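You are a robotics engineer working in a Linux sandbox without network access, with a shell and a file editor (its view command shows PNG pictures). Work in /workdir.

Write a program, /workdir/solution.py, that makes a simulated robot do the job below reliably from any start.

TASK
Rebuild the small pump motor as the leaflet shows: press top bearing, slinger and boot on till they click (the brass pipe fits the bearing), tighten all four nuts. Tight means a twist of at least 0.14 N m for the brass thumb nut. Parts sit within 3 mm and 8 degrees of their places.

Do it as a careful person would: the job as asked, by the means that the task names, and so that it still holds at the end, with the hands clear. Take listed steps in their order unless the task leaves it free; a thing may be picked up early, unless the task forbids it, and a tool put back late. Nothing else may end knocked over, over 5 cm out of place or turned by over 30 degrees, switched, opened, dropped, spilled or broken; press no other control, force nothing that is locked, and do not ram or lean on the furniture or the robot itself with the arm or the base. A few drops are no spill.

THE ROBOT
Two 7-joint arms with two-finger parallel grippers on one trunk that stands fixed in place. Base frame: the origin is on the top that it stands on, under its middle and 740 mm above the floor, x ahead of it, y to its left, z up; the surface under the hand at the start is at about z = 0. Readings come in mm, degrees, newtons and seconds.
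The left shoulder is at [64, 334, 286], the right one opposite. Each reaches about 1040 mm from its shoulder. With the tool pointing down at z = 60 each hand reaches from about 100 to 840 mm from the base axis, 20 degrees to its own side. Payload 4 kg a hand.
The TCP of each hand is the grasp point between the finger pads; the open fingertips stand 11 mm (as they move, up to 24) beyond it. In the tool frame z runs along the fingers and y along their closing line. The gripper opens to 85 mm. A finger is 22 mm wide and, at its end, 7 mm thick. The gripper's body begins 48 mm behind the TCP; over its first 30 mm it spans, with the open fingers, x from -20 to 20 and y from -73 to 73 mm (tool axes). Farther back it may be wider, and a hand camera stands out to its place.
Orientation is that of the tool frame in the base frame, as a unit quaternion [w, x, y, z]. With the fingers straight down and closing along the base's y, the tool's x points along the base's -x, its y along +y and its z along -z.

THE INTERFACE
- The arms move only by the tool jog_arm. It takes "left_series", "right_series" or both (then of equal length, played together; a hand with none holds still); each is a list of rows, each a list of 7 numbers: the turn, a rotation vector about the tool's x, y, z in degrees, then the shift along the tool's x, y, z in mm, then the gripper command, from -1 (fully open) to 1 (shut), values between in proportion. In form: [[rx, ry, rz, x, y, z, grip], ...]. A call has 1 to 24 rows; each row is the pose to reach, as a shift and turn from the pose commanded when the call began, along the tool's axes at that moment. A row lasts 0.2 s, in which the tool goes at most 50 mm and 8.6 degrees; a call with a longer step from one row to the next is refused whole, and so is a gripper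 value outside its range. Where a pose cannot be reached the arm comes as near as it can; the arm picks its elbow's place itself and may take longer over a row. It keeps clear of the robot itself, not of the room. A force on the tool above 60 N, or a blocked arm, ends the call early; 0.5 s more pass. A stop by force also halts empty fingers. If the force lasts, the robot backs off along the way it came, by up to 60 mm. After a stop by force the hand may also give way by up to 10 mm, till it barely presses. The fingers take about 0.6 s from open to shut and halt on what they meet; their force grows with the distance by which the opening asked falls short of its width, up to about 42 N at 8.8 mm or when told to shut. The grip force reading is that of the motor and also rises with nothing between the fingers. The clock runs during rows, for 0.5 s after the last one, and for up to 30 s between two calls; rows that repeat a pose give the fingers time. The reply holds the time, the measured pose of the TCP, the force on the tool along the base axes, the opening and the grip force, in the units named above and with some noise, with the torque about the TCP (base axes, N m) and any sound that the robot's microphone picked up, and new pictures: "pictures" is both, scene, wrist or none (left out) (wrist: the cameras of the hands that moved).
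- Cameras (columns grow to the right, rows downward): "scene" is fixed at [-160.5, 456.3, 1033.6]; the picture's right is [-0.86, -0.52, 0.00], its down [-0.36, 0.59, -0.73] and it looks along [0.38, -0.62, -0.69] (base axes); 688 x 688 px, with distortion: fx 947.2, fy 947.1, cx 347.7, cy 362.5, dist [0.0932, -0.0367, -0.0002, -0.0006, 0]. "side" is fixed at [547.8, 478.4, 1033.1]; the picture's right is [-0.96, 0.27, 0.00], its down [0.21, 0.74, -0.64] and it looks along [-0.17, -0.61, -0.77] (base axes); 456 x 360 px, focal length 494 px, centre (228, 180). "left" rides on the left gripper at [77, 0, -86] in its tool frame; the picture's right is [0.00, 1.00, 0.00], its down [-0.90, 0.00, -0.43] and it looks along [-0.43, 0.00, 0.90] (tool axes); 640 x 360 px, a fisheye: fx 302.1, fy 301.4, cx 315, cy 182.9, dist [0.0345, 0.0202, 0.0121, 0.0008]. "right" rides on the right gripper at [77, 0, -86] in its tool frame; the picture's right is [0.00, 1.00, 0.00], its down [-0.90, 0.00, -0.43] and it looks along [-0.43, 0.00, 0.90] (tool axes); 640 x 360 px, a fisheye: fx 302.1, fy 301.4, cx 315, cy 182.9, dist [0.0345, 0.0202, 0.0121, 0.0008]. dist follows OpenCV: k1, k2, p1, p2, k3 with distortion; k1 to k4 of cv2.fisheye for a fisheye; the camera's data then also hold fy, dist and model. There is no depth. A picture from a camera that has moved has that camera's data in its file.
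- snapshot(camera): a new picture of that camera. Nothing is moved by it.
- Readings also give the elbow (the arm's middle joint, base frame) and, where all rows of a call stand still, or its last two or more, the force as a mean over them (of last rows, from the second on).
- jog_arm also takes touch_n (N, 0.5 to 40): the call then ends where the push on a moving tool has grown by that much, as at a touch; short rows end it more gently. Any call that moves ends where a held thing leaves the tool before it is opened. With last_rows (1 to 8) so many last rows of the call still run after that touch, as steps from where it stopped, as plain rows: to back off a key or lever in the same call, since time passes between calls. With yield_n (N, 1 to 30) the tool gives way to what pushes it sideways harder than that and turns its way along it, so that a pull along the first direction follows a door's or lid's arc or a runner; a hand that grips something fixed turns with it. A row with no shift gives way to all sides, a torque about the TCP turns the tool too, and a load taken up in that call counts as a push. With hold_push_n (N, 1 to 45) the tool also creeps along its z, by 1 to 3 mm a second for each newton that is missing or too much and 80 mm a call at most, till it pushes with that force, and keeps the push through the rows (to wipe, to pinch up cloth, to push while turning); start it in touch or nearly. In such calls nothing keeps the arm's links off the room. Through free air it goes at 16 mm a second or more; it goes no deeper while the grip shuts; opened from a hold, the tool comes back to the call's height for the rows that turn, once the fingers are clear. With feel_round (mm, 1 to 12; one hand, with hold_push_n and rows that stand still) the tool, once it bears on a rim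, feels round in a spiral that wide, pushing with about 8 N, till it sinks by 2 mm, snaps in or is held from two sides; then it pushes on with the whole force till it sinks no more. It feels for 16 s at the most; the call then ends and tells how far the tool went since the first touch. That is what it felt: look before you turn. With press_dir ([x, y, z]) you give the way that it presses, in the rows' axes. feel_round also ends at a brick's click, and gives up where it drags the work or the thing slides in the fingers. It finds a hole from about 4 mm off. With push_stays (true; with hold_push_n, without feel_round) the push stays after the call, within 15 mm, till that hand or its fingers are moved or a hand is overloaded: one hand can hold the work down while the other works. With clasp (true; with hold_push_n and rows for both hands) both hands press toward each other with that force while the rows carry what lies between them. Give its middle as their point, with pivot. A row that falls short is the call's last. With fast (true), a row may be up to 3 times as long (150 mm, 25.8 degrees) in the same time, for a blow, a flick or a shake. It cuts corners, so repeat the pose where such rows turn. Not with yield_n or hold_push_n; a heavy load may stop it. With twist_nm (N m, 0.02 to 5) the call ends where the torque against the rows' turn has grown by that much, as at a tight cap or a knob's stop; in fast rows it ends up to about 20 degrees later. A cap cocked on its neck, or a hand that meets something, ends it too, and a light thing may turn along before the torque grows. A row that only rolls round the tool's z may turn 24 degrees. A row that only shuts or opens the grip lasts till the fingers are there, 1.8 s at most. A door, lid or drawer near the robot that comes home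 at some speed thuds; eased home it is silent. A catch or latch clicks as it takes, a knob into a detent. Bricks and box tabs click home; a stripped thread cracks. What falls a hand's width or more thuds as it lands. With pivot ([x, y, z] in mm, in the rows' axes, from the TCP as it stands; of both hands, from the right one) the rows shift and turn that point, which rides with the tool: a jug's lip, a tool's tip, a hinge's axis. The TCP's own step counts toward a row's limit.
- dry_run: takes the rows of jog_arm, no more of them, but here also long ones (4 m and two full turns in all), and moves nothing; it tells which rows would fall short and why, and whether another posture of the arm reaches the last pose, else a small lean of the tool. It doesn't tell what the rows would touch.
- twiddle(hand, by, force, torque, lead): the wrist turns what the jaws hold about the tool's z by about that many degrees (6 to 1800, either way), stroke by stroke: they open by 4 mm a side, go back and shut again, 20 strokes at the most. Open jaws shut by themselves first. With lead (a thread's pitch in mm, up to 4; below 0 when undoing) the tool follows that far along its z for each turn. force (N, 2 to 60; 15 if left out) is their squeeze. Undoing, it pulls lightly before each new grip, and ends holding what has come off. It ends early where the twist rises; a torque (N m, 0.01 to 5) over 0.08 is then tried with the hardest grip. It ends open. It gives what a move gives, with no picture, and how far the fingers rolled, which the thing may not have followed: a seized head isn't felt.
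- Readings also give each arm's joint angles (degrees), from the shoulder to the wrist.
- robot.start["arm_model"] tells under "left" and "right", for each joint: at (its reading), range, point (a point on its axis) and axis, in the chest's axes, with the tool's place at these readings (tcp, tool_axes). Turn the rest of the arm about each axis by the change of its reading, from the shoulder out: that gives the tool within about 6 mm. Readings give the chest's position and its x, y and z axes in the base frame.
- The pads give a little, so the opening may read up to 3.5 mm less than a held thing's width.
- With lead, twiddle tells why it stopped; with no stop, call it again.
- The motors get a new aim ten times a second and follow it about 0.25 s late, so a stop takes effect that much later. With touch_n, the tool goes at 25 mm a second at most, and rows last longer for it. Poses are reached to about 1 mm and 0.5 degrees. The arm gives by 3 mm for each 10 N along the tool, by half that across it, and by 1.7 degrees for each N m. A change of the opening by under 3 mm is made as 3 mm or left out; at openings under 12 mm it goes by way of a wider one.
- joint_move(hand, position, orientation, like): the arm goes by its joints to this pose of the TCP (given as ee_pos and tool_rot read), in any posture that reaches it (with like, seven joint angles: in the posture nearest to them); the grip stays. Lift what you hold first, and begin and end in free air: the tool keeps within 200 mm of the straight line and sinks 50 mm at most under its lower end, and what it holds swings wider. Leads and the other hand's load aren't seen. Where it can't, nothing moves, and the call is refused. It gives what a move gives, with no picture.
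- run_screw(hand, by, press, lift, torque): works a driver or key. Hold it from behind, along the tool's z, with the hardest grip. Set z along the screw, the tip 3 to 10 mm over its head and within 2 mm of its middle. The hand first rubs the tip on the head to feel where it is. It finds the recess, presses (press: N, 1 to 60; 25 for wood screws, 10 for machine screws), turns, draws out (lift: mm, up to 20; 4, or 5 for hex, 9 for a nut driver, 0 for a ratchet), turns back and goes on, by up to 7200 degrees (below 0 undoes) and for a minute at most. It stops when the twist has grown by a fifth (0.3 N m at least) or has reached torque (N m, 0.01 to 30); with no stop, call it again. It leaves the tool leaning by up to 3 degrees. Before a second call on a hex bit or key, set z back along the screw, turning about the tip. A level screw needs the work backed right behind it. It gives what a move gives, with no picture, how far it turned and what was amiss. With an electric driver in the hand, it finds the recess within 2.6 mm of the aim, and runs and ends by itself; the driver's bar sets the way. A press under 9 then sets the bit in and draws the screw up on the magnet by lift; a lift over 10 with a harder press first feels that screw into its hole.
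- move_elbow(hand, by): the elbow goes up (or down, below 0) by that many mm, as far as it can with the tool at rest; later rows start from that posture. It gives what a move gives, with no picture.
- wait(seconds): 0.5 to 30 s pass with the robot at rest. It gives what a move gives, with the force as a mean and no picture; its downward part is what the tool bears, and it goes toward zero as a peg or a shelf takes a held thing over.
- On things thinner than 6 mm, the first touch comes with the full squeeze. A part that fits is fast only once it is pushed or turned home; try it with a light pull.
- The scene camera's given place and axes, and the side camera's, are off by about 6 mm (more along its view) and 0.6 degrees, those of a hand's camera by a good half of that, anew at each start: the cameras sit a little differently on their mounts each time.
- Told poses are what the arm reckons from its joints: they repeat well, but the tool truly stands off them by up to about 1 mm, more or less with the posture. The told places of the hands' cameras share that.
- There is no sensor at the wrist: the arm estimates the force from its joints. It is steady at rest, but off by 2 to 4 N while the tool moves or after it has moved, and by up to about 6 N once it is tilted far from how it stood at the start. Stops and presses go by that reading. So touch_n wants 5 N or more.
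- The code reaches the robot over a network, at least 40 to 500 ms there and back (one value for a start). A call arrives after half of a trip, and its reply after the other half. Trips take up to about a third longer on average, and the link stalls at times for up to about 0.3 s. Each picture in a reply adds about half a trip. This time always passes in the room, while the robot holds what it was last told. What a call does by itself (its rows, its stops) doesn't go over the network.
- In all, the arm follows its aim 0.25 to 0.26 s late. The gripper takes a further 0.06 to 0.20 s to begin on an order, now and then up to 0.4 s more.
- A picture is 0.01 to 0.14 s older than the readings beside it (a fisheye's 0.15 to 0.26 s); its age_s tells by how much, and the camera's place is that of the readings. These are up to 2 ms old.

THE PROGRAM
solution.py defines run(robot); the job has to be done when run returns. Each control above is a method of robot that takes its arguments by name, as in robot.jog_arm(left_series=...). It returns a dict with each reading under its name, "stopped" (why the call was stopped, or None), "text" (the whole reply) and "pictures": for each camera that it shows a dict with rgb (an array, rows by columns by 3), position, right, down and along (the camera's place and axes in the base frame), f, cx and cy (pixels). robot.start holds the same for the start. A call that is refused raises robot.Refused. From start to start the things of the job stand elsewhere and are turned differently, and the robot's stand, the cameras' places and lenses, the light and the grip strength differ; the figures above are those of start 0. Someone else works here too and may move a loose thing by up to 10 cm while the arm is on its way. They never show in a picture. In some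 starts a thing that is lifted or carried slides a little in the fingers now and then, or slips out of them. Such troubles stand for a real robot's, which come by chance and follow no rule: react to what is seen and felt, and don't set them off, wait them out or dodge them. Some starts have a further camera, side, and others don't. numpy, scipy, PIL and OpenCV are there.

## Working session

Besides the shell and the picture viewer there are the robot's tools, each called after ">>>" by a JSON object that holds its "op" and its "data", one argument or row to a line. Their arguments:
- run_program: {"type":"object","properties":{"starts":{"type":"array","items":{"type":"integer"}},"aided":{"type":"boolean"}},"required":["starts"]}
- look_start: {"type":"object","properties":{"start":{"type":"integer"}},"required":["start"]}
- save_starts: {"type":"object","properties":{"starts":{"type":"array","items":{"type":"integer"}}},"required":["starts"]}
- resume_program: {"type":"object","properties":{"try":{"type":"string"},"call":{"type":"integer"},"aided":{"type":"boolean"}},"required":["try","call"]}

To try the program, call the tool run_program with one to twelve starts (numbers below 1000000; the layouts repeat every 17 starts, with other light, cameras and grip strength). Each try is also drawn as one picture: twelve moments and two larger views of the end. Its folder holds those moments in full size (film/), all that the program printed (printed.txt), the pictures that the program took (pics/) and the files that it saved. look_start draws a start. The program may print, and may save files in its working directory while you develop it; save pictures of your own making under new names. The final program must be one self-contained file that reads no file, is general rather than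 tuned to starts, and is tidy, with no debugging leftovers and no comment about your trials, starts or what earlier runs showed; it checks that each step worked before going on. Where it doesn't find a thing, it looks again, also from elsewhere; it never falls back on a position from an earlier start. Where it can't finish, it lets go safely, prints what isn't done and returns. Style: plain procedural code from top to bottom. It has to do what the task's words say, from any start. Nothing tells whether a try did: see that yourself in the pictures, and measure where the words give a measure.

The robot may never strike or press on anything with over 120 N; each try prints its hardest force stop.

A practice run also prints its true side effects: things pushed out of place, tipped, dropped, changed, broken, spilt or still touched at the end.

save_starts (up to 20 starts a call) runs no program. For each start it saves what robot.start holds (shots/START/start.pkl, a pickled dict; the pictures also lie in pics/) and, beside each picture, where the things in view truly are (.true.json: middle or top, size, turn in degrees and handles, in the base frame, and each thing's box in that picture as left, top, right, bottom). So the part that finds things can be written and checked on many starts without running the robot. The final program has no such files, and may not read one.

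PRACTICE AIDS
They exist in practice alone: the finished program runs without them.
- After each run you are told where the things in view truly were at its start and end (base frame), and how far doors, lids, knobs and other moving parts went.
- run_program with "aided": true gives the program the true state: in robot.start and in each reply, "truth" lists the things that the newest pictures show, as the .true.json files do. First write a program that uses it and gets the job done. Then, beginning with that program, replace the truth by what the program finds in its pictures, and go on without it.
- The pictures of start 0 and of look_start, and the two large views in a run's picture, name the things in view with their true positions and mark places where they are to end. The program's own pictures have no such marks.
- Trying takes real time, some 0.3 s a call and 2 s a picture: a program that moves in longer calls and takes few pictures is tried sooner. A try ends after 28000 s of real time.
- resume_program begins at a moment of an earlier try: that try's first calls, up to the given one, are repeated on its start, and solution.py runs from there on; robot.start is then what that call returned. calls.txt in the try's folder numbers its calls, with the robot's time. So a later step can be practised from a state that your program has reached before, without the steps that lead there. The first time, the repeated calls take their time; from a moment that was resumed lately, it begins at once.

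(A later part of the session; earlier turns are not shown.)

```bash
cd /workdir; wc -l dev/src/*.py; cat dev/src/10_head.py dev/src/12_dbg.py dev/src/15_parts.py dev/src/20_geom.py dev/src/25_hand.py
```

```text
   20 dev/src/10_head.py
   43 dev/src/12_dbg.py
   51 dev/src/15_parts.py
   98 dev/src/20_geom.py
   36 dev/src/25_hand.py
  120 dev/src/30_edges.py
   70 dev/src/35_jig.py
  248 dev/src/40_find.py
   96 dev/src/45_room.py
  229 dev/src/50_arm.py
  130 dev/src/55_survey.py
  313 dev/src/60_pick.py
  158 dev/src/70_fit.py
  190 dev/src/90_main.py
 1802 total
"""Rebuilds the small pump motor on its jig, in the order of the leaflet.

The right hand does the work and finds everything with its own camera; the left hand is parked.
Lengths are in mm and angles in degrees. A hand pose is [x, y, z, heading, lean]: the heading is
the direction in which the hand's camera sticks out, the lean tips the wrist toward that side.
"""
import functools
import heapq
import itertools
import math
from collections import Counter
from types import SimpleNamespace

import cv2
import numpy as np
from scipy.spatial.transform import Rotation

# What is known about the robot and the bench while the program runs.
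S = SimpleNamespace()

import time, pickle, base64, zlib
np.set_printoptions(suppress=True, precision=1, linewidth=200)
T0 = time.time(); LOG = open('log.txt', 'w'); CALLS = [0]; PICS = [0]; TAG = ['']
def log(*a):
    print('[%d %.0f/%.0f]' % (CALLS[0], S.reply.get('time_s', 0), time.time() - T0), *[round(float(x), 2) if isinstance(x, (float, np.floating)) else x for x in a], file=LOG, flush=True)
def note(control, arguments):
    CALLS[0] += 1; r = S.reply
    extra = [k + (': %s' % (v,) if v is not None and v is not True else '') for k, v in r.items() if not k.startswith(('left_', 'right_', 'chest', 'text', 'time_s', 'pictures', 'stopped', 'truth', 'arm_model', 'right joints'))]
    extra += ['TEXT ' + l for l in r.get('text', '').splitlines() if l.strip() and not l.startswith(('left_', 'right_', 'chest', 'time_s', 'right joints', 'left joints', 'stopped')) and not any(l[:12] in e for e in extra)]
    opts = {k: v for k, v in arguments.items() if k not in ('right_series', 'left_series', 'pictures', 'position', 'orientation', 'like', 'hand')}
    if 'right_ee_pos' in r:
        log('   ', control[:5], opts or '', np.r_[tool()[0], here()[3:]], 'w', r['right_width'], 'g%.0f' % r['right_grip_force'], 'F', np.array(r['right_ft_force']), (r['stopped'] or '').replace('the force on the tool changed by as much as was asked','TOUCH').replace('(right hand)','').split('; the commanded')[0], *extra)
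    else: log('   ', control, opts, *extra)
    watch_truth()
def keep(picture):
    PICS[0] += 1; tcp, R = tool()
    pickle.dump(dict(picture, tcp=tcp, R=R, width=opening(), tag=TAG[0], mount=S.mount, held=S.held, jig=getattr(S, 'jig', None), jig_yaw=getattr(S, 'jig_yaw', 0), truth=S.reply.get('truth')), open('p%03d.pkl' % PICS[0], 'wb'))
    log('    picture', PICS[0], TAG[0])
def checkpoint(step, name):
    TAG[0] = str(step)
    pickle.dump({k: v for k, v in vars(S).items() if k not in ('robot', 'reply', 'dbg', 'cams')}, open('state_%s.pkl' % step, 'wb'))
    log('=== step', step, 'after call', CALLS[0], name)
    if step >= LAST: S.heights = None; del STEPS[1:]; raise Done
def restore(steps):
    if STATE:
        vars(S).update(pickle.loads(zlib.decompress(base64.b64decode(STATE)))); del steps[:int(FIRST)]
    return bool(STATE)
SEEN = []
class Done(Exception): pass
def watch_truth():
    for t in S.reply.get('truth') or []:
        c = np.array(t['centre'])
        if S.held and S.held.kind in t['name'] and np.linalg.norm(c - held_foot()) < t['size'][2] / 2 + 25: continue
        if not any(n == t['name'] and np.linalg.norm(c - o) < 2.5 and abs(k - t['tilt']) < 3 for n, o, k in SEEN):
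            if sum(n == t['name'] for n, o, k in SEEN) >= max([v for k, v in COUNTS.items() if k in t['name']] + [1]) - ('nut' in t['name']):
                log('    TRUTH', t['name'], t['centre'], 'yaw', t['yaw'], 'tilt', t['tilt'], t['foot_top_z'])
            SEEN.append((t['name'], c, t['tilt']))
def versus_truth():
    tcp, R = tool(); h = S.held
    for t in S.reply.get('truth') or []:
        mid = tcp + R @ (h.foot + h.axes[:, 2] * t['size'][2] / 2)
        if h.kind in t['name'] and np.linalg.norm(t['centre'] - mid) < 30:
            log('    held truly off by', (t['centre'] - mid) @ R, 'tilt', t['tilt'], 'told tilt', round(math.degrees(math.acos(min(1, (R @ h.axes)[2, 2]))), 1))

# The jig, in its own frame: x points away from its label, z up from the bench.
STUDS = [(35.35, 35.35), (35.35, -35.35), (-35.35, -35.35), (-35.35, 35.35)]
STUD_TOP = 128.8
SHAFT_TOP = 160.
CUP = (0., 80.3)
PITCH = 0.8

# Colours relative to the green mat: the logs of brightness, red over green and blue over green,
# and how far each may stray.
COLOURS = {
    'mat': ((-0.3, 0, 0), (0.7, 0.05, 0.05)),
    'glare': ((0.5, 0.15, 0), (0.25, 0.08, 0.2)),
    'steel': ((-0.2, 0.15, 0.07), (0.7, 0.07, 0.07)),
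    'cream': ((0.1, 0.18, 0.03), (0.4, 0.07, 0.07)),
    'black': ((-1.2, 0.09, 0.05), (0.7, 0.15, 0.15)),
    'red': ((-0.6, 1, 0.2), (0.9, 0.5, 0.14)),
    'copper': ((-1.1, 0.75, -0.4), (0.8, 0.3, 0.25)),
    'brass': ((-0.2, 0.27, -0.55), (0.8, 0.15, 0.35)),
    'blue': ((-0.2, -0.33, 0.32), (0.9, 0.2, 0.12)),
    'orange': ((0, 0.58, -0.8), (0.6, 0.25, 0.6)),
}

# The parts as upright tubes (inner radius, outer radius, foot, top, colour); the first is the plainest.
SHAPES = {
    'spring': [(11.8, 14.5, 2, 5.5, 'steel')],
    'bearing': [(8, 12.4, 0, 9, 'red'), (5, 8, 0, 9, None), (12.4, 15, 0, 9, None)],
    'stator': [(22, 32, 10, 63, 'copper'), (38.3, 41, 0, 80, 'black')],
    'rotor': [(0, 16.9, 48.5, 51, 'steel'), (12.7, 16.9, 48.5, 51, None), (0, 18.3, 21, 48.5, None),
              (0, 4.8, 0, 126, None), (0, 3.5, 126, 138, None)],
    'fan': [(8.8, 30, 8.5, 10.5, 'cream'), (5, 8.8, 0, 28, 'cream'), (8.8, 13, 0, 3, None)],
    'sleeve': [(5.3, 7.8, 0, 12, 'brass')],
    'bell': [(20, 41.3, 4, 12, 'steel'), (6.6, 20, 12, 32, 'steel')],
    'spacer': [(2.9, 7, 0, 10, 'black')],
    'nut': [(2.5, 10.7, 4, 13, 'brass'), (2.5, 6, 0, 4, None)],
    'slinger': [(5, 8.5, 0, 11.4, 'blue'), (8.5, 12.5, 0, 2, 'blue')],
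    'capacitor': [(0, 11.5, 54, 55.2, 'cream'), (0, 12.6, 0, 54, None)],
    'boot': [(0, 13.3, 19.8, 21.8, 'orange'), (12.8, 15.5, 0, 19.8, None)],
    'pipe': [(5.6, 10.4, 58, 64, 'brass'), (5.6, 7.6, 0, 58, None)],
}
TERMINALS = (0, 5, 57, 62, 'brass')
EITHER_WAY_UP = ('spring', 'bearing', 'sleeve', 'spacer')
COUNTS = {'bearing': 2, 'spacer': 4, 'nut': 4}

# Where each part is held: its radius there, the fingertips' height, and the height of what lies under them.
GRIPS = {
    'spring': (14.5, 3, 0), 'bearing': (15, 4, 0), 'stator': (41, 56, 0), 'rotor': (5, 102, 49),
    'fan': (8.8, 21.5, 19.5), 'sleeve': (7.8, 3, 0), 'bell': (20, 20, 15), 'spacer': (7, 2.5, 0),
    'nut': (10.7, 4.5, 0), 'slinger': (8.5, 3.5, 2), 'capacitor': (12.5, 36, 0), 'boot': (15.3, 6, 0),
    'pipe': (10.2, 48, 0),
}

# ---------------------------------------------------------------- geometry and cameras

def wrap(angle, period=360):
    return (angle + period / 2) % period - period / 2


def unit(angle):
    return np.array([math.cos(math.radians(angle)), math.sin(math.radians(angle))])


def bearing_of(v):
    return math.degrees(math.atan2(v[1], v[0]))


def turn_about(axis, angle):
    x, y, z = axis
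    k = np.array([[0, -z, y], [z, 0, -x], [-y, x, 0]])
    return np.eye(3) + math.sin(math.radians(angle)) * k + (1 - math.cos(math.radians(angle))) * k @ k


def turn_between(axes, other):
    return Rotation.from_matrix(axes.T @ other).as_rotvec(degrees=True)


def spin(angle):
    return turn_about((0, 0, 1), angle)


def tool_axes(heading, lean):
    return spin(heading) @ turn_about((0, 1, 0), lean) @ np.diag([1., -1, -1])


def disc_grid(radius, step):
    g = np.arange(-round(radius / step), round(radius / step) + 1) * step
    points = np.stack(np.meshgrid(g, g, [0.]), -1).reshape(-1, 3)
    return points[np.linalg.norm(points, axis=1) <= radius + 1e-6]


def project(cam, points):
    """The pixels at which points of the base frame show."""
    v = (np.asarray(points, float) - cam.eye) @ cam.axes.T
    k, r = cam.dist, np.hypot(v[..., 0], v[..., 1]) + 1e-9
    if cam.fisheye:
        t = np.minimum(np.arctan2(r, v[..., 2]), 1.5)
        t2 = t * t
        t = t * (1 + t2 * (k[0] + t2 * (k[1] + t2 * (k[2] + t2 * k[3]))))
    else:
        t = r / np.maximum(v[..., 2], 1e-3)
        t2 = np.minimum(t * t, 1)
        t = t * (1 + t2 * (k[0] + t2 * k[1]))
    return cam.centre + cam.focal * v[..., :2] * (t / r)[..., None]


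def sample(image, pixels):
    """The image at these pixels; zero outside of it."""
    flat = np.asarray(pixels, np.float32).reshape(-1, 2)
    padded = np.zeros((-(-len(flat) // 256) * 256 or 256, 2), np.float32)
    padded[:len(flat)] = flat
    values = cv2.remap(image, padded.reshape(-1, 256, 2), None, cv2.INTER_LINEAR)
    return values.reshape(len(padded), -1)[:len(flat)].reshape(pixels.shape[:-1] + image.shape[2:])


def mounted(cam, mount):
    """The camera with its mount's error (a shift and a turn in its own axes) taken out."""
    out = SimpleNamespace(**vars(cam))
    out.eye = cam.told_eye + mount[:3] @ cam.told_axes
    out.axes = Rotation.from_rotvec(mount[3:6], degrees=True).as_matrix() @ cam.told_axes
    return out


def read_picture(picture):
    """A picture with its camera, its edge directions and its colours relative to the green mat."""
    u, _, vt = np.linalg.svd(np.array([picture['right'], picture['down'], picture['along']], float))
    cam = SimpleNamespace(
        told_eye=np.array(picture['position'], float), told_axes=u @ vt,
        focal=np.array([picture['f'], picture.get('fy', picture['f'])]),
        centre=np.array([picture['cx'], picture['cy']]), dist=picture.get('dist', [0] * 5),
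        fisheye=picture.get('model') == 'fisheye',
        likes={}, image=cv2.GaussianBlur(np.asarray(picture['rgb'], np.float32), (0, 0), 0.6))
    cam.rgb = picture['rgb']  #DBG
    cam.clear = np.zeros(cam.image.shape[:2], np.float32)
    cam.clear[3:-3, 3:-3] = 1
    logs = np.log(cam.image + 4)
    cam.image = np.sqrt(128 * cam.image + 500) * 2
    cam.image += cv2.GaussianBlur(cam.image - cam.image.mean(2, keepdims=True), (0, 0), 0.7) * 1.5
    dx, dy = (cv2.Sobel(cam.image, -1, a, 1 - a, scale=1 / 8) for a in (1, 0))
    cam.tensor = np.dstack([(dx * dx).sum(2), (dx * dy).sum(2), (dy * dy).sum(2)])
    tone = np.dstack([logs[..., 1], logs[..., 0] - logs[..., 1], logs[..., 2] - logs[..., 1]])
    some = tone[::3, ::3].reshape(-1, 3)
    green = some[(some[:, 1] + some[:, 2] < -0.2) & (some[:, 1:].max(1) < -0.02) & (some[:, 0] > 3.8)]
    mat = np.median(green, 0) if len(green) > 200 else np.float32([4.9, -0.16, -0.14])
    cam.tone = np.clip(tone - mat, np.float32([-9, -9, -1.1]), np.float32([9, 1.4, 9]))
    green = np.float32(np.hypot(*cv2.split(cv2.GaussianBlur(cam.tone, (0, 0), 1))[1:]) < 0.07)
    shade, weight = (cv2.GaussianBlur(image, (0, 0), 14) for image in (green * cam.tone[..., 0], green))
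    cam.tone[..., 0] -= np.minimum(0.8 * shade / (weight + 0.1), 0)
    return mounted(cam, np.zeros(6))


# ---------------------------------------------------------------- the shape of the hand

def fingertip(width):
    """How far the fingertips stand beyond the TCP at this opening."""
    return math.sqrt(57.15 ** 2 - (width / 2 - 5.3) ** 2) - 32.7


def finger_boxes(width):
    """Boxes (x, y and z ranges in the tool frame) round the finger on the +y side."""
    t, h = fingertip(width), width / 2
    return [(-11, 11, h, h + 7.5, t - 10, t), (-11, 11, h, h + 10, t - 22, t - 10),
            (-11, 11, h, h + 13, t - 38, t - 22), (-20, 20, h - 3, h + 26, t - 50, t - 38),
            (-20, 20, h / 2, h + 31, t - 75, t - 50)]


def box_points(box, step):
    sides = [np.linspace(box[i], box[i + 1], math.ceil((box[i + 1] - box[i]) / step) + 1) for i in (0, 2, 4)]
    return np.stack(np.meshgrid(*sides), -1).reshape(-1, 3)


def blank_out(cam, points):
    """Marks what lies behind these points (a convex body) as unseen."""
    hull = cv2.convexHull(np.clip(project(cam, points), -2000, 2000).round().astype(np.int32))
    cv2.fillConvexPoly(cam.clear, hull, 0)
    cv2.polylines(cam.clear, [hull], True, 0, 2)


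def hand_view(picture, tcp, axes, width):
    """A picture of the hand's camera, with the fingers blanked out."""
    cam = mounted(read_picture(picture), S.mount)
    cam.tcp, cam.tool = tcp, axes
    for box in finger_boxes(width):
        for side in (1, -1):
            blank_out(cam, box_points(box, 20) * [1, side, 1] @ axes.T + tcp)
    return cam
```

```bash
cd /workdir; cat dev/src/45_room.py dev/src/50_arm.py
```

```text
# ---------------------------------------------------------------- room for the hand

CELL = 2.
LEVELS = np.r_[0:20:4, 20:160:5, 160:400:20]
BODY = [(-20, 20, 0, 68, -95, -48), (38, 99, 0, 18, -125, -81), (-58, -30, 0, 20, -118, -82), (35, 80, 0, 46, -170, -135)]


def map_ground():
    return ground_grid(S.jig[:2] + [-480, -560], S.jig[:2] + [420, 460], CELL)


def footprint(part):
    """Discs (middle, radius, height) that cover a loose part."""
    if not part.tilt:
        return [(part.xy, reach_of(part.kind), height_of(part.kind) + 8 * (part.kind == 'capacitor'))]
    foot, axes = frame_of(part)
    return [(point[:2], outer, point[2] + outer * abs(axes[2, 0]) - S.bench) for _, outer, z0, z1, _ in SHAPES[part.kind]
            for point in foot + axes[:, 2] * np.linspace(z0, z1, 2 + int((z1 - z0) / outer))[:, None]]


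def map_bench(cams):
    """Maps the heights of all that isn't a loose part: what the mat was never seen through is solid."""
    ground = map_ground()
    bare = [cv2.morphologyEx(np.float32(likeness(cam, 'mat') > 0.5) * cam.clear, cv2.MORPH_OPEN, np.ones((3, 3)))
            for cam in cams]
    heights = np.full(ground.shape[:2], 110, np.float32)
    for z in (80, 60, 45, 30, 20, 10, 1):
        for cam, mat in zip(cams, bare):
            heights[sample(mat, project(cam, ground + [0, 0, z])) > 0.5] = z - 1
    wall = np.argmax((heights == 0).sum(0) > 60)
    S.corner = ground[0, 0, :2]
    for xy, radius, _ in itertools.chain(*map(footprint, S.loose)):
        draw_disc(heights, xy, radius + 5, 0)
    x, y = np.moveaxis((ground - S.jig) @ spin(S.jig_yaw), 2, 0)[:2]
    heights[(abs(x) < 80) & (y > -75) & (y < 105)] = 0
    heights = cv2.morphologyEx(heights, cv2.MORPH_OPEN, np.ones((3, 3)))
    heights[(abs(x) < 65) & (abs(y) < 62)] = 8
    heights[np.hypot(abs(x) - 58, abs(y) - 54) < 5] = 12
    ahead = ground[:, 0, 0] > S.jig[0] + 120
    solid = heights[ahead] > 0
    heights[ahead] = solid * (np.cumsum(solid, 0) * CELL * 1.8 + 4)
    heights[:, :wall] = 999
    for pillar in (S.base, (0, 0)):
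        draw_disc(heights, pillar, 50, 999)
    S.heights, S.wall = heights, ground[0, wall, 1]


def draw_disc(heights, xy, radius, height):
    x, y = ((np.asarray(xy) - S.corner) / CELL * 16).round().astype(int).tolist()
    cv2.circle(heights, (y, x), int(radius / CELL * 16), float(height), -1, shift=4)


def free_room(but=(), finished=False, margin=0):
    """For each level, how far each cell is from anything that rises above it.

    Some loose parts may be left out, the rest given a margin, and the motor taken as finished.
    """
    heights, fitted = S.heights.copy(), SHAPES if finished else S.fitted
    discs = [(xy, radius + margin, height) for p in S.loose if not any(p is other for other in but)
             for xy, radius, height in footprint(p)]
    discs += [(on_jig(*stud)[:2], 11 if 'bell' in fitted else 3, 138 if 'nut' in fitted else 131) for stud in STUDS]
    discs += [(S.jig[:2], 42, 132 if 'bell' in fitted else 103 if 'stator' in fitted else 31),
              (S.jig[:2], 15, (SHAFT_TOP + 32 * (S.pipe is not None)) * ('rotor' in fitted)),
              (on_jig(*CUP)[:2], 16, 84 if 'capacitor' in fitted else 32)]
    for xy, radius, height in discs:
        disc = np.zeros_like(heights)
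        draw_disc(disc, xy, radius, height)
        heights = np.maximum(heights, disc)
    return np.array([cv2.distanceTransform(np.uint8(heights <= level), cv2.DIST_L2, 5) for level in LEVELS]) * CELL - 1


def gap(room, points, below=3):
    """The least level distance from these points to anything that rises to within `below` of them."""
    level = np.maximum(np.searchsorted(LEVELS, points[:, 2] - S.bench - below, 'right') - 1, 0)
    cells = np.clip(((points[:, :2] - S.corner) / CELL).round().astype(int), 0, np.array(room.shape[1:]) - 1)
    return room[level, cells[:, 0], cells[:, 1]].min()


@functools.lru_cache(None)
def hand_points(width):
    """Points on the fingers, and on the rest of the hand and the wrist, in the tool frame."""
    fingers, body = (np.vstack([box_points(box, step) * [1, side, 1] for box in boxes for side in (1, -1)])
                     for boxes, step in ((finger_boxes(width), 8), (BODY, 12)))
    wrist = [circle(0, 0, z, 38 if z > -170 else 45, 24)[:, :3] for z in range(-99, -340, -20)]
    return fingers, np.vstack([body, *wrist])


def hand_gap(room, tcp, axes, width):
    """How much room the hand has to spare; its body is given 4 mm more than its fingers."""
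    fingers, body = (points @ axes.T + tcp for points in hand_points(round(width)))
    return min(gap(room, fingers), gap(room, body, 6) - 4, body[:, 2].min() - 12)


def on_jig(x, y, z=0):
    return S.jig + spin(S.jig_yaw) @ [x, y, z]

# ---------------------------------------------------------------- moving the arm

class Trouble(Exception):
    """A step that could not be done."""


class Refusal(Trouble):
    """A move that the robot would not make."""


def call(control, **arguments):
    """Calls the robot, and keeps track of the pose that the hand is told to hold."""
    try:
        reply = getattr(S.robot, control)(**arguments)
    except S.robot.Refused as refusal:
        S.aim, S.aim_axes = tool()
        raise Refusal('the robot refused a move (%s)' % refusal)
    S.reply = {**{k: v for k, v in S.reply.items() if k.startswith(('left_', 'right_'))}, **reply}
    tcp, axes = tool()
    S.aim = np.where(np.abs(tcp - S.aim) > 1.5, tcp, S.aim)
    if np.linalg.norm(turn_between(axes, S.aim_axes)) > 1.5:
        S.aim_axes = axes
    note(control, arguments)  #DBG
    if S.held and opening() < S.held.width - 2.5:
        kind, S.held = S.held.kind, None
        raise Trouble('the %s slipped out of the fingers' % kind)
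    return S.reply


def tool(hand='right'):
    w, x, y, z = S.reply[hand + '_tool_rot']
    return np.array(S.reply[hand + '_ee_pos'], float), Rotation.from_quat([x, y, z, w]).as_matrix()


def here():
    heading = bearing_of([-S.aim_axes[1, 1], S.aim_axes[0, 1]])
    return np.array([*S.aim, heading, -math.degrees(math.asin(S.aim_axes[:2, 2] @ unit(heading)))])


def raised(pose, by):
    return pose + [0, 0, by, 0, 0]


def opening():
    return S.reply['right_width']


def arm_points(q):
    """The tool's place and axes, and each joint's place and axis, at these joint angles."""
    turn, shift, points, axes = np.eye(3), np.zeros(3), [], []
    for angle, rest, point, axis in zip(q, S.arm.at, S.arm.points, S.arm.axes):
        points.append(turn @ point + shift)
        axes.append(turn @ axis)
        step = turn_about(axis, angle - rest)
        turn, shift = turn @ step, turn @ (point - step @ point) + shift
    return turn @ S.arm.tcp + shift, turn @ S.arm.tool, np.array(points), np.array(axes)


def solve_joints(pose, swing):
    """Joint angles that reach the pose with the upper arm twisted by about that much, or None."""
    goal = tool_axes(*pose[3:])
    side = bearing_of((pose[:3] - 310 * goal[:, 2])[:2] - S.base)
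    q = np.array([side - swing, 15, swing, 100, 0, 60, wrap(pose[3] - side)])
    for i in range(30):
        tcp, axes, points, joints = arm_points(q)
        error = np.r_[(pose[:3] - tcp) / 300, Rotation.from_matrix(goal @ axes.T).as_rotvec()]
        if np.abs(error).max() < 1e-3 and i > 8:
            return q
        slope = np.vstack([np.cross(joints, tcp - points).T / 300, joints.T])
        inverse = slope.T @ np.linalg.inv(slope @ slope.T + 1e-3 * np.eye(6))
        upright = np.radians(q - swing) * [0, 0, -0.4 * (i < 8), 0, 0, 0, 0]
        step = inverse @ (error - slope @ upright) + upright
        q = np.clip(q + np.degrees(step) * min(1, 0.4 / np.abs(step).max()), *S.arm.range.T)
    return None


def arm_gap(points):
    """How much room the arm's links have to spare, from the wall and from the robot's mast."""
    links = np.vstack([np.linspace(points[a], points[b], 16) for a, b in ((1, 3), (3, 5), (5, 6))])
    return min(points[[3, 5], 1].min() - S.wall - 62, np.hypot(*links[:, :2].T).min() - 106)


def posture(pose):
    """Joint angles that reach the pose with the elbow up and the links clear, and not refused before; or None."""
    for swing in (0, 35, -35, 70, -70):
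        q = solve_joints(pose, swing)
        if q is None and not swing:
            break
        if q is not None and arm_gap(arm_points(q)[2]) > 0 and all(np.abs(q - old).max() > 12 for old in S.refused):
            return q
    return None


def reachable(*poses):
    return all(posture(pose) is not None for pose in poses)


def jog(pose, step=40, hold=0, width=None, pictures='none', **options):
    """Moves straight to the pose and stays there for some rows. Returns why it was stopped, or None."""
    if width is not None:
        S.width = width
    turn, shift = turn_between(S.aim_axes, tool_axes(*pose[3:])), (pose[:3] - S.aim) @ S.aim_axes
    turn *= np.linalg.norm(turn) > 0.5
    count = min(max(1, math.ceil(np.linalg.norm(shift) / step), math.ceil(np.linalg.norm(turn) / 8)), 24 - hold)
    rows = [[*(np.r_[turn, shift] * min(1, (i + 1) / count)).tolist(), float(np.clip(1 - S.width / 42.5, -1, 1))]
            for i in range(count + hold)]
    S.aim, S.aim_axes = pose[:3], S.aim_axes @ Rotation.from_rotvec(turn, degrees=True).as_matrix()
    return call('jog_arm', right_series=rows, pictures=pictures, **options)['stopped']


def move(pose, **options):
    """Moves straight to a pose in free air."""
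    if jog(pose, **options):
        raise Trouble('the hand met something')


def look(pose, **options):
    """Goes to a pose close by and takes a picture there."""
    stopped = jog(pose, hold=2, pictures='wrist', **options)
    picture = call('snapshot', camera='right')['pictures'] if stopped else S.reply['pictures']
    keep(picture['right'])  #DBG
    return hand_view(picture['right'], *tool(), opening())


def joint_move(pose, q):
    S.aim, S.aim_axes = pose[:3], tool_axes(*pose[3:])
    x, y, z, w = Rotation.from_matrix(S.aim_axes).as_quat().tolist()
    if call('joint_move', hand='right', position=pose[:3].tolist(), orientation=[w, x, y, z], like=q.tolist())['stopped']:
        raise Trouble('the arm met something')


def grip(width):
    jog(here(), width=width)


def load_points(tcp, axes):
    """Points on the rims of the held part."""
    if not S.held:
        return np.array([tcp])
    return (rim_points(S.held.kind) @ S.held.axes.T + S.held.foot) @ axes.T + tcp


def way_is_clear(room, a, b, least):
    """Whether the arm has this much room while its joints go from angles a to b; a tight way may be tighter at its ends."""
    (first, _, joints, _), last = arm_points(a), arm_points(b)[0]
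    spare = min(0, arm_gap(joints)) - 4
    count = 2 + int(np.abs(b - a).max() / 2)
    for t in sorted(np.linspace(0, 1, count + 1), key=lambda t: t * count % 5):
        tcp, axes, points, _ = arm_points(a + (b - a) * t)
        low = tcp - [0, 0, 12 * min(1, 8 * t, 8 - 8 * t)]
        need = least if least > 6 else min(least, np.linalg.norm(tcp - [first, last], axis=1).min() / 4 - 1.5)
        if (np.linalg.norm(tcp - first - (last - first) * t) > 170 or arm_gap(points) < spare
                or min(hand_gap(room, low, axes, opening()), gap(room, load_points(low, axes))) < need):
            return False
    return True


def find_route(room, goal, least):
    """The shortest clear route: straight up, by the joints through any stops, and straight down to the goal."""
    start, now = here(), np.array(S.reply['right_joint angles'])
    hang = start[2] - min(load_points(*tool())[:, 2].min(), start[2] - 25)
    ups, downs = ([raised(pose, by) for by in sorted({max(0, z + hang - pose[2]) for z in (0, 60, 100, 140, 180, 220)})]
                  for pose in (start, goal))
    sides, vias = [bearing_of(pose[:2] - S.base) for pose in (start, goal)], []
    rolls = [wrap(pose[3] - side) for pose, side in zip((start, goal), sides)]
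    for t, swing, reach, z in np.random.default_rng(0).random((40, 4)):
        side = np.interp(t, (0, 1), sides) + 50 * (swing - 0.5)
        vias.append(np.array([*(S.base + (250 + 250 * reach) * unit(side)), 110 + 150 * z + hang,
                              side + np.interp(t, (0, 1), rolls), 0]))
    poses = ups + downs + vias
    angles = functools.lru_cache(None)(lambda i: posture(poses[i]) if i else now)
    ends = range(len(ups), len(ups) + len(downs))
    queue, done = [((poses[i][2] - start[2]) / 5 + 10 * (i > 0), [i]) for i in range(len(ups))], set()
    while queue:
        cost, route = heapq.heappop(queue)
        i = route[-1]
        if i == -1:
            route[-1] = len(ups)
            return [(poses[k], angles(k)) for k in route]
        if i in done or angles(i) is None or len(route) > 1 and not way_is_clear(room, angles(route[-2]), angles(i), least):
            continue
        done.add(i)
        if i in ends:
            heapq.heappush(queue, (cost, route + [-1]))
        for k in range(len(ups), len(poses)):
            extra = (poses[k][2] - goal[2]) / 5 + 10 * (k > ends[0]) if k in ends else 150 + k
            heapq.heappush(queue, (cost + extra + 1, route + [k]))
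    return None


def travel(goal, width=None):
    """Goes to a pose in free air, clear of everything on the bench; if it can, also of where parts may have gone.

    The empty fingers are set to the width before the hand comes down.
    """
    routes = (find_route(free_room(margin=margin), goal, least) for margin, least in ((100, 15), (0, 15), (0, 6), (0, 2)))
    route = next(filter(None, routes), None)
    log('travel', goal, route and [pose[:3].round().tolist() for pose, _ in route[:-1]])
    if not route:
        raise Trouble('no way leads to where the hand has to go')
    if route[0][0][2] > here()[2] + 1:
        move(route[0][0])
    for pose, q in route[1:-1]:
        try:
            joint_move(pose, q)
        except Refusal:
            S.refused.append(q)
            log('REFUSED', pose, q)
            if len(S.refused) % 6 == 0:
                raise
            return travel(goal, width)
    if width is not None:
        S.width = width
        if here()[2] > goal[2] + 3 and opening() > width + 15:
            grip(width)
    if here()[2] > goal[2] + 3:
        move(goal)


def read_arm(start):
    model, chest = start['arm_model']['right'], np.array(start['chest position'])
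    axes = np.array(model['axis'], float)
    S.arm = SimpleNamespace(
        at=model['at'], range=np.array(model['range']) + np.outer([2.5] * 6 + [6], [1, -1]),
        points=np.array(model['point']) + chest,
        axes=axes / np.linalg.norm(axes, axis=1, keepdims=True), tcp=np.array(model['tcp']) + chest,
        tool=np.array(model['tool_axes'], float).T)
    S.base = S.arm.points[0, :2]
```

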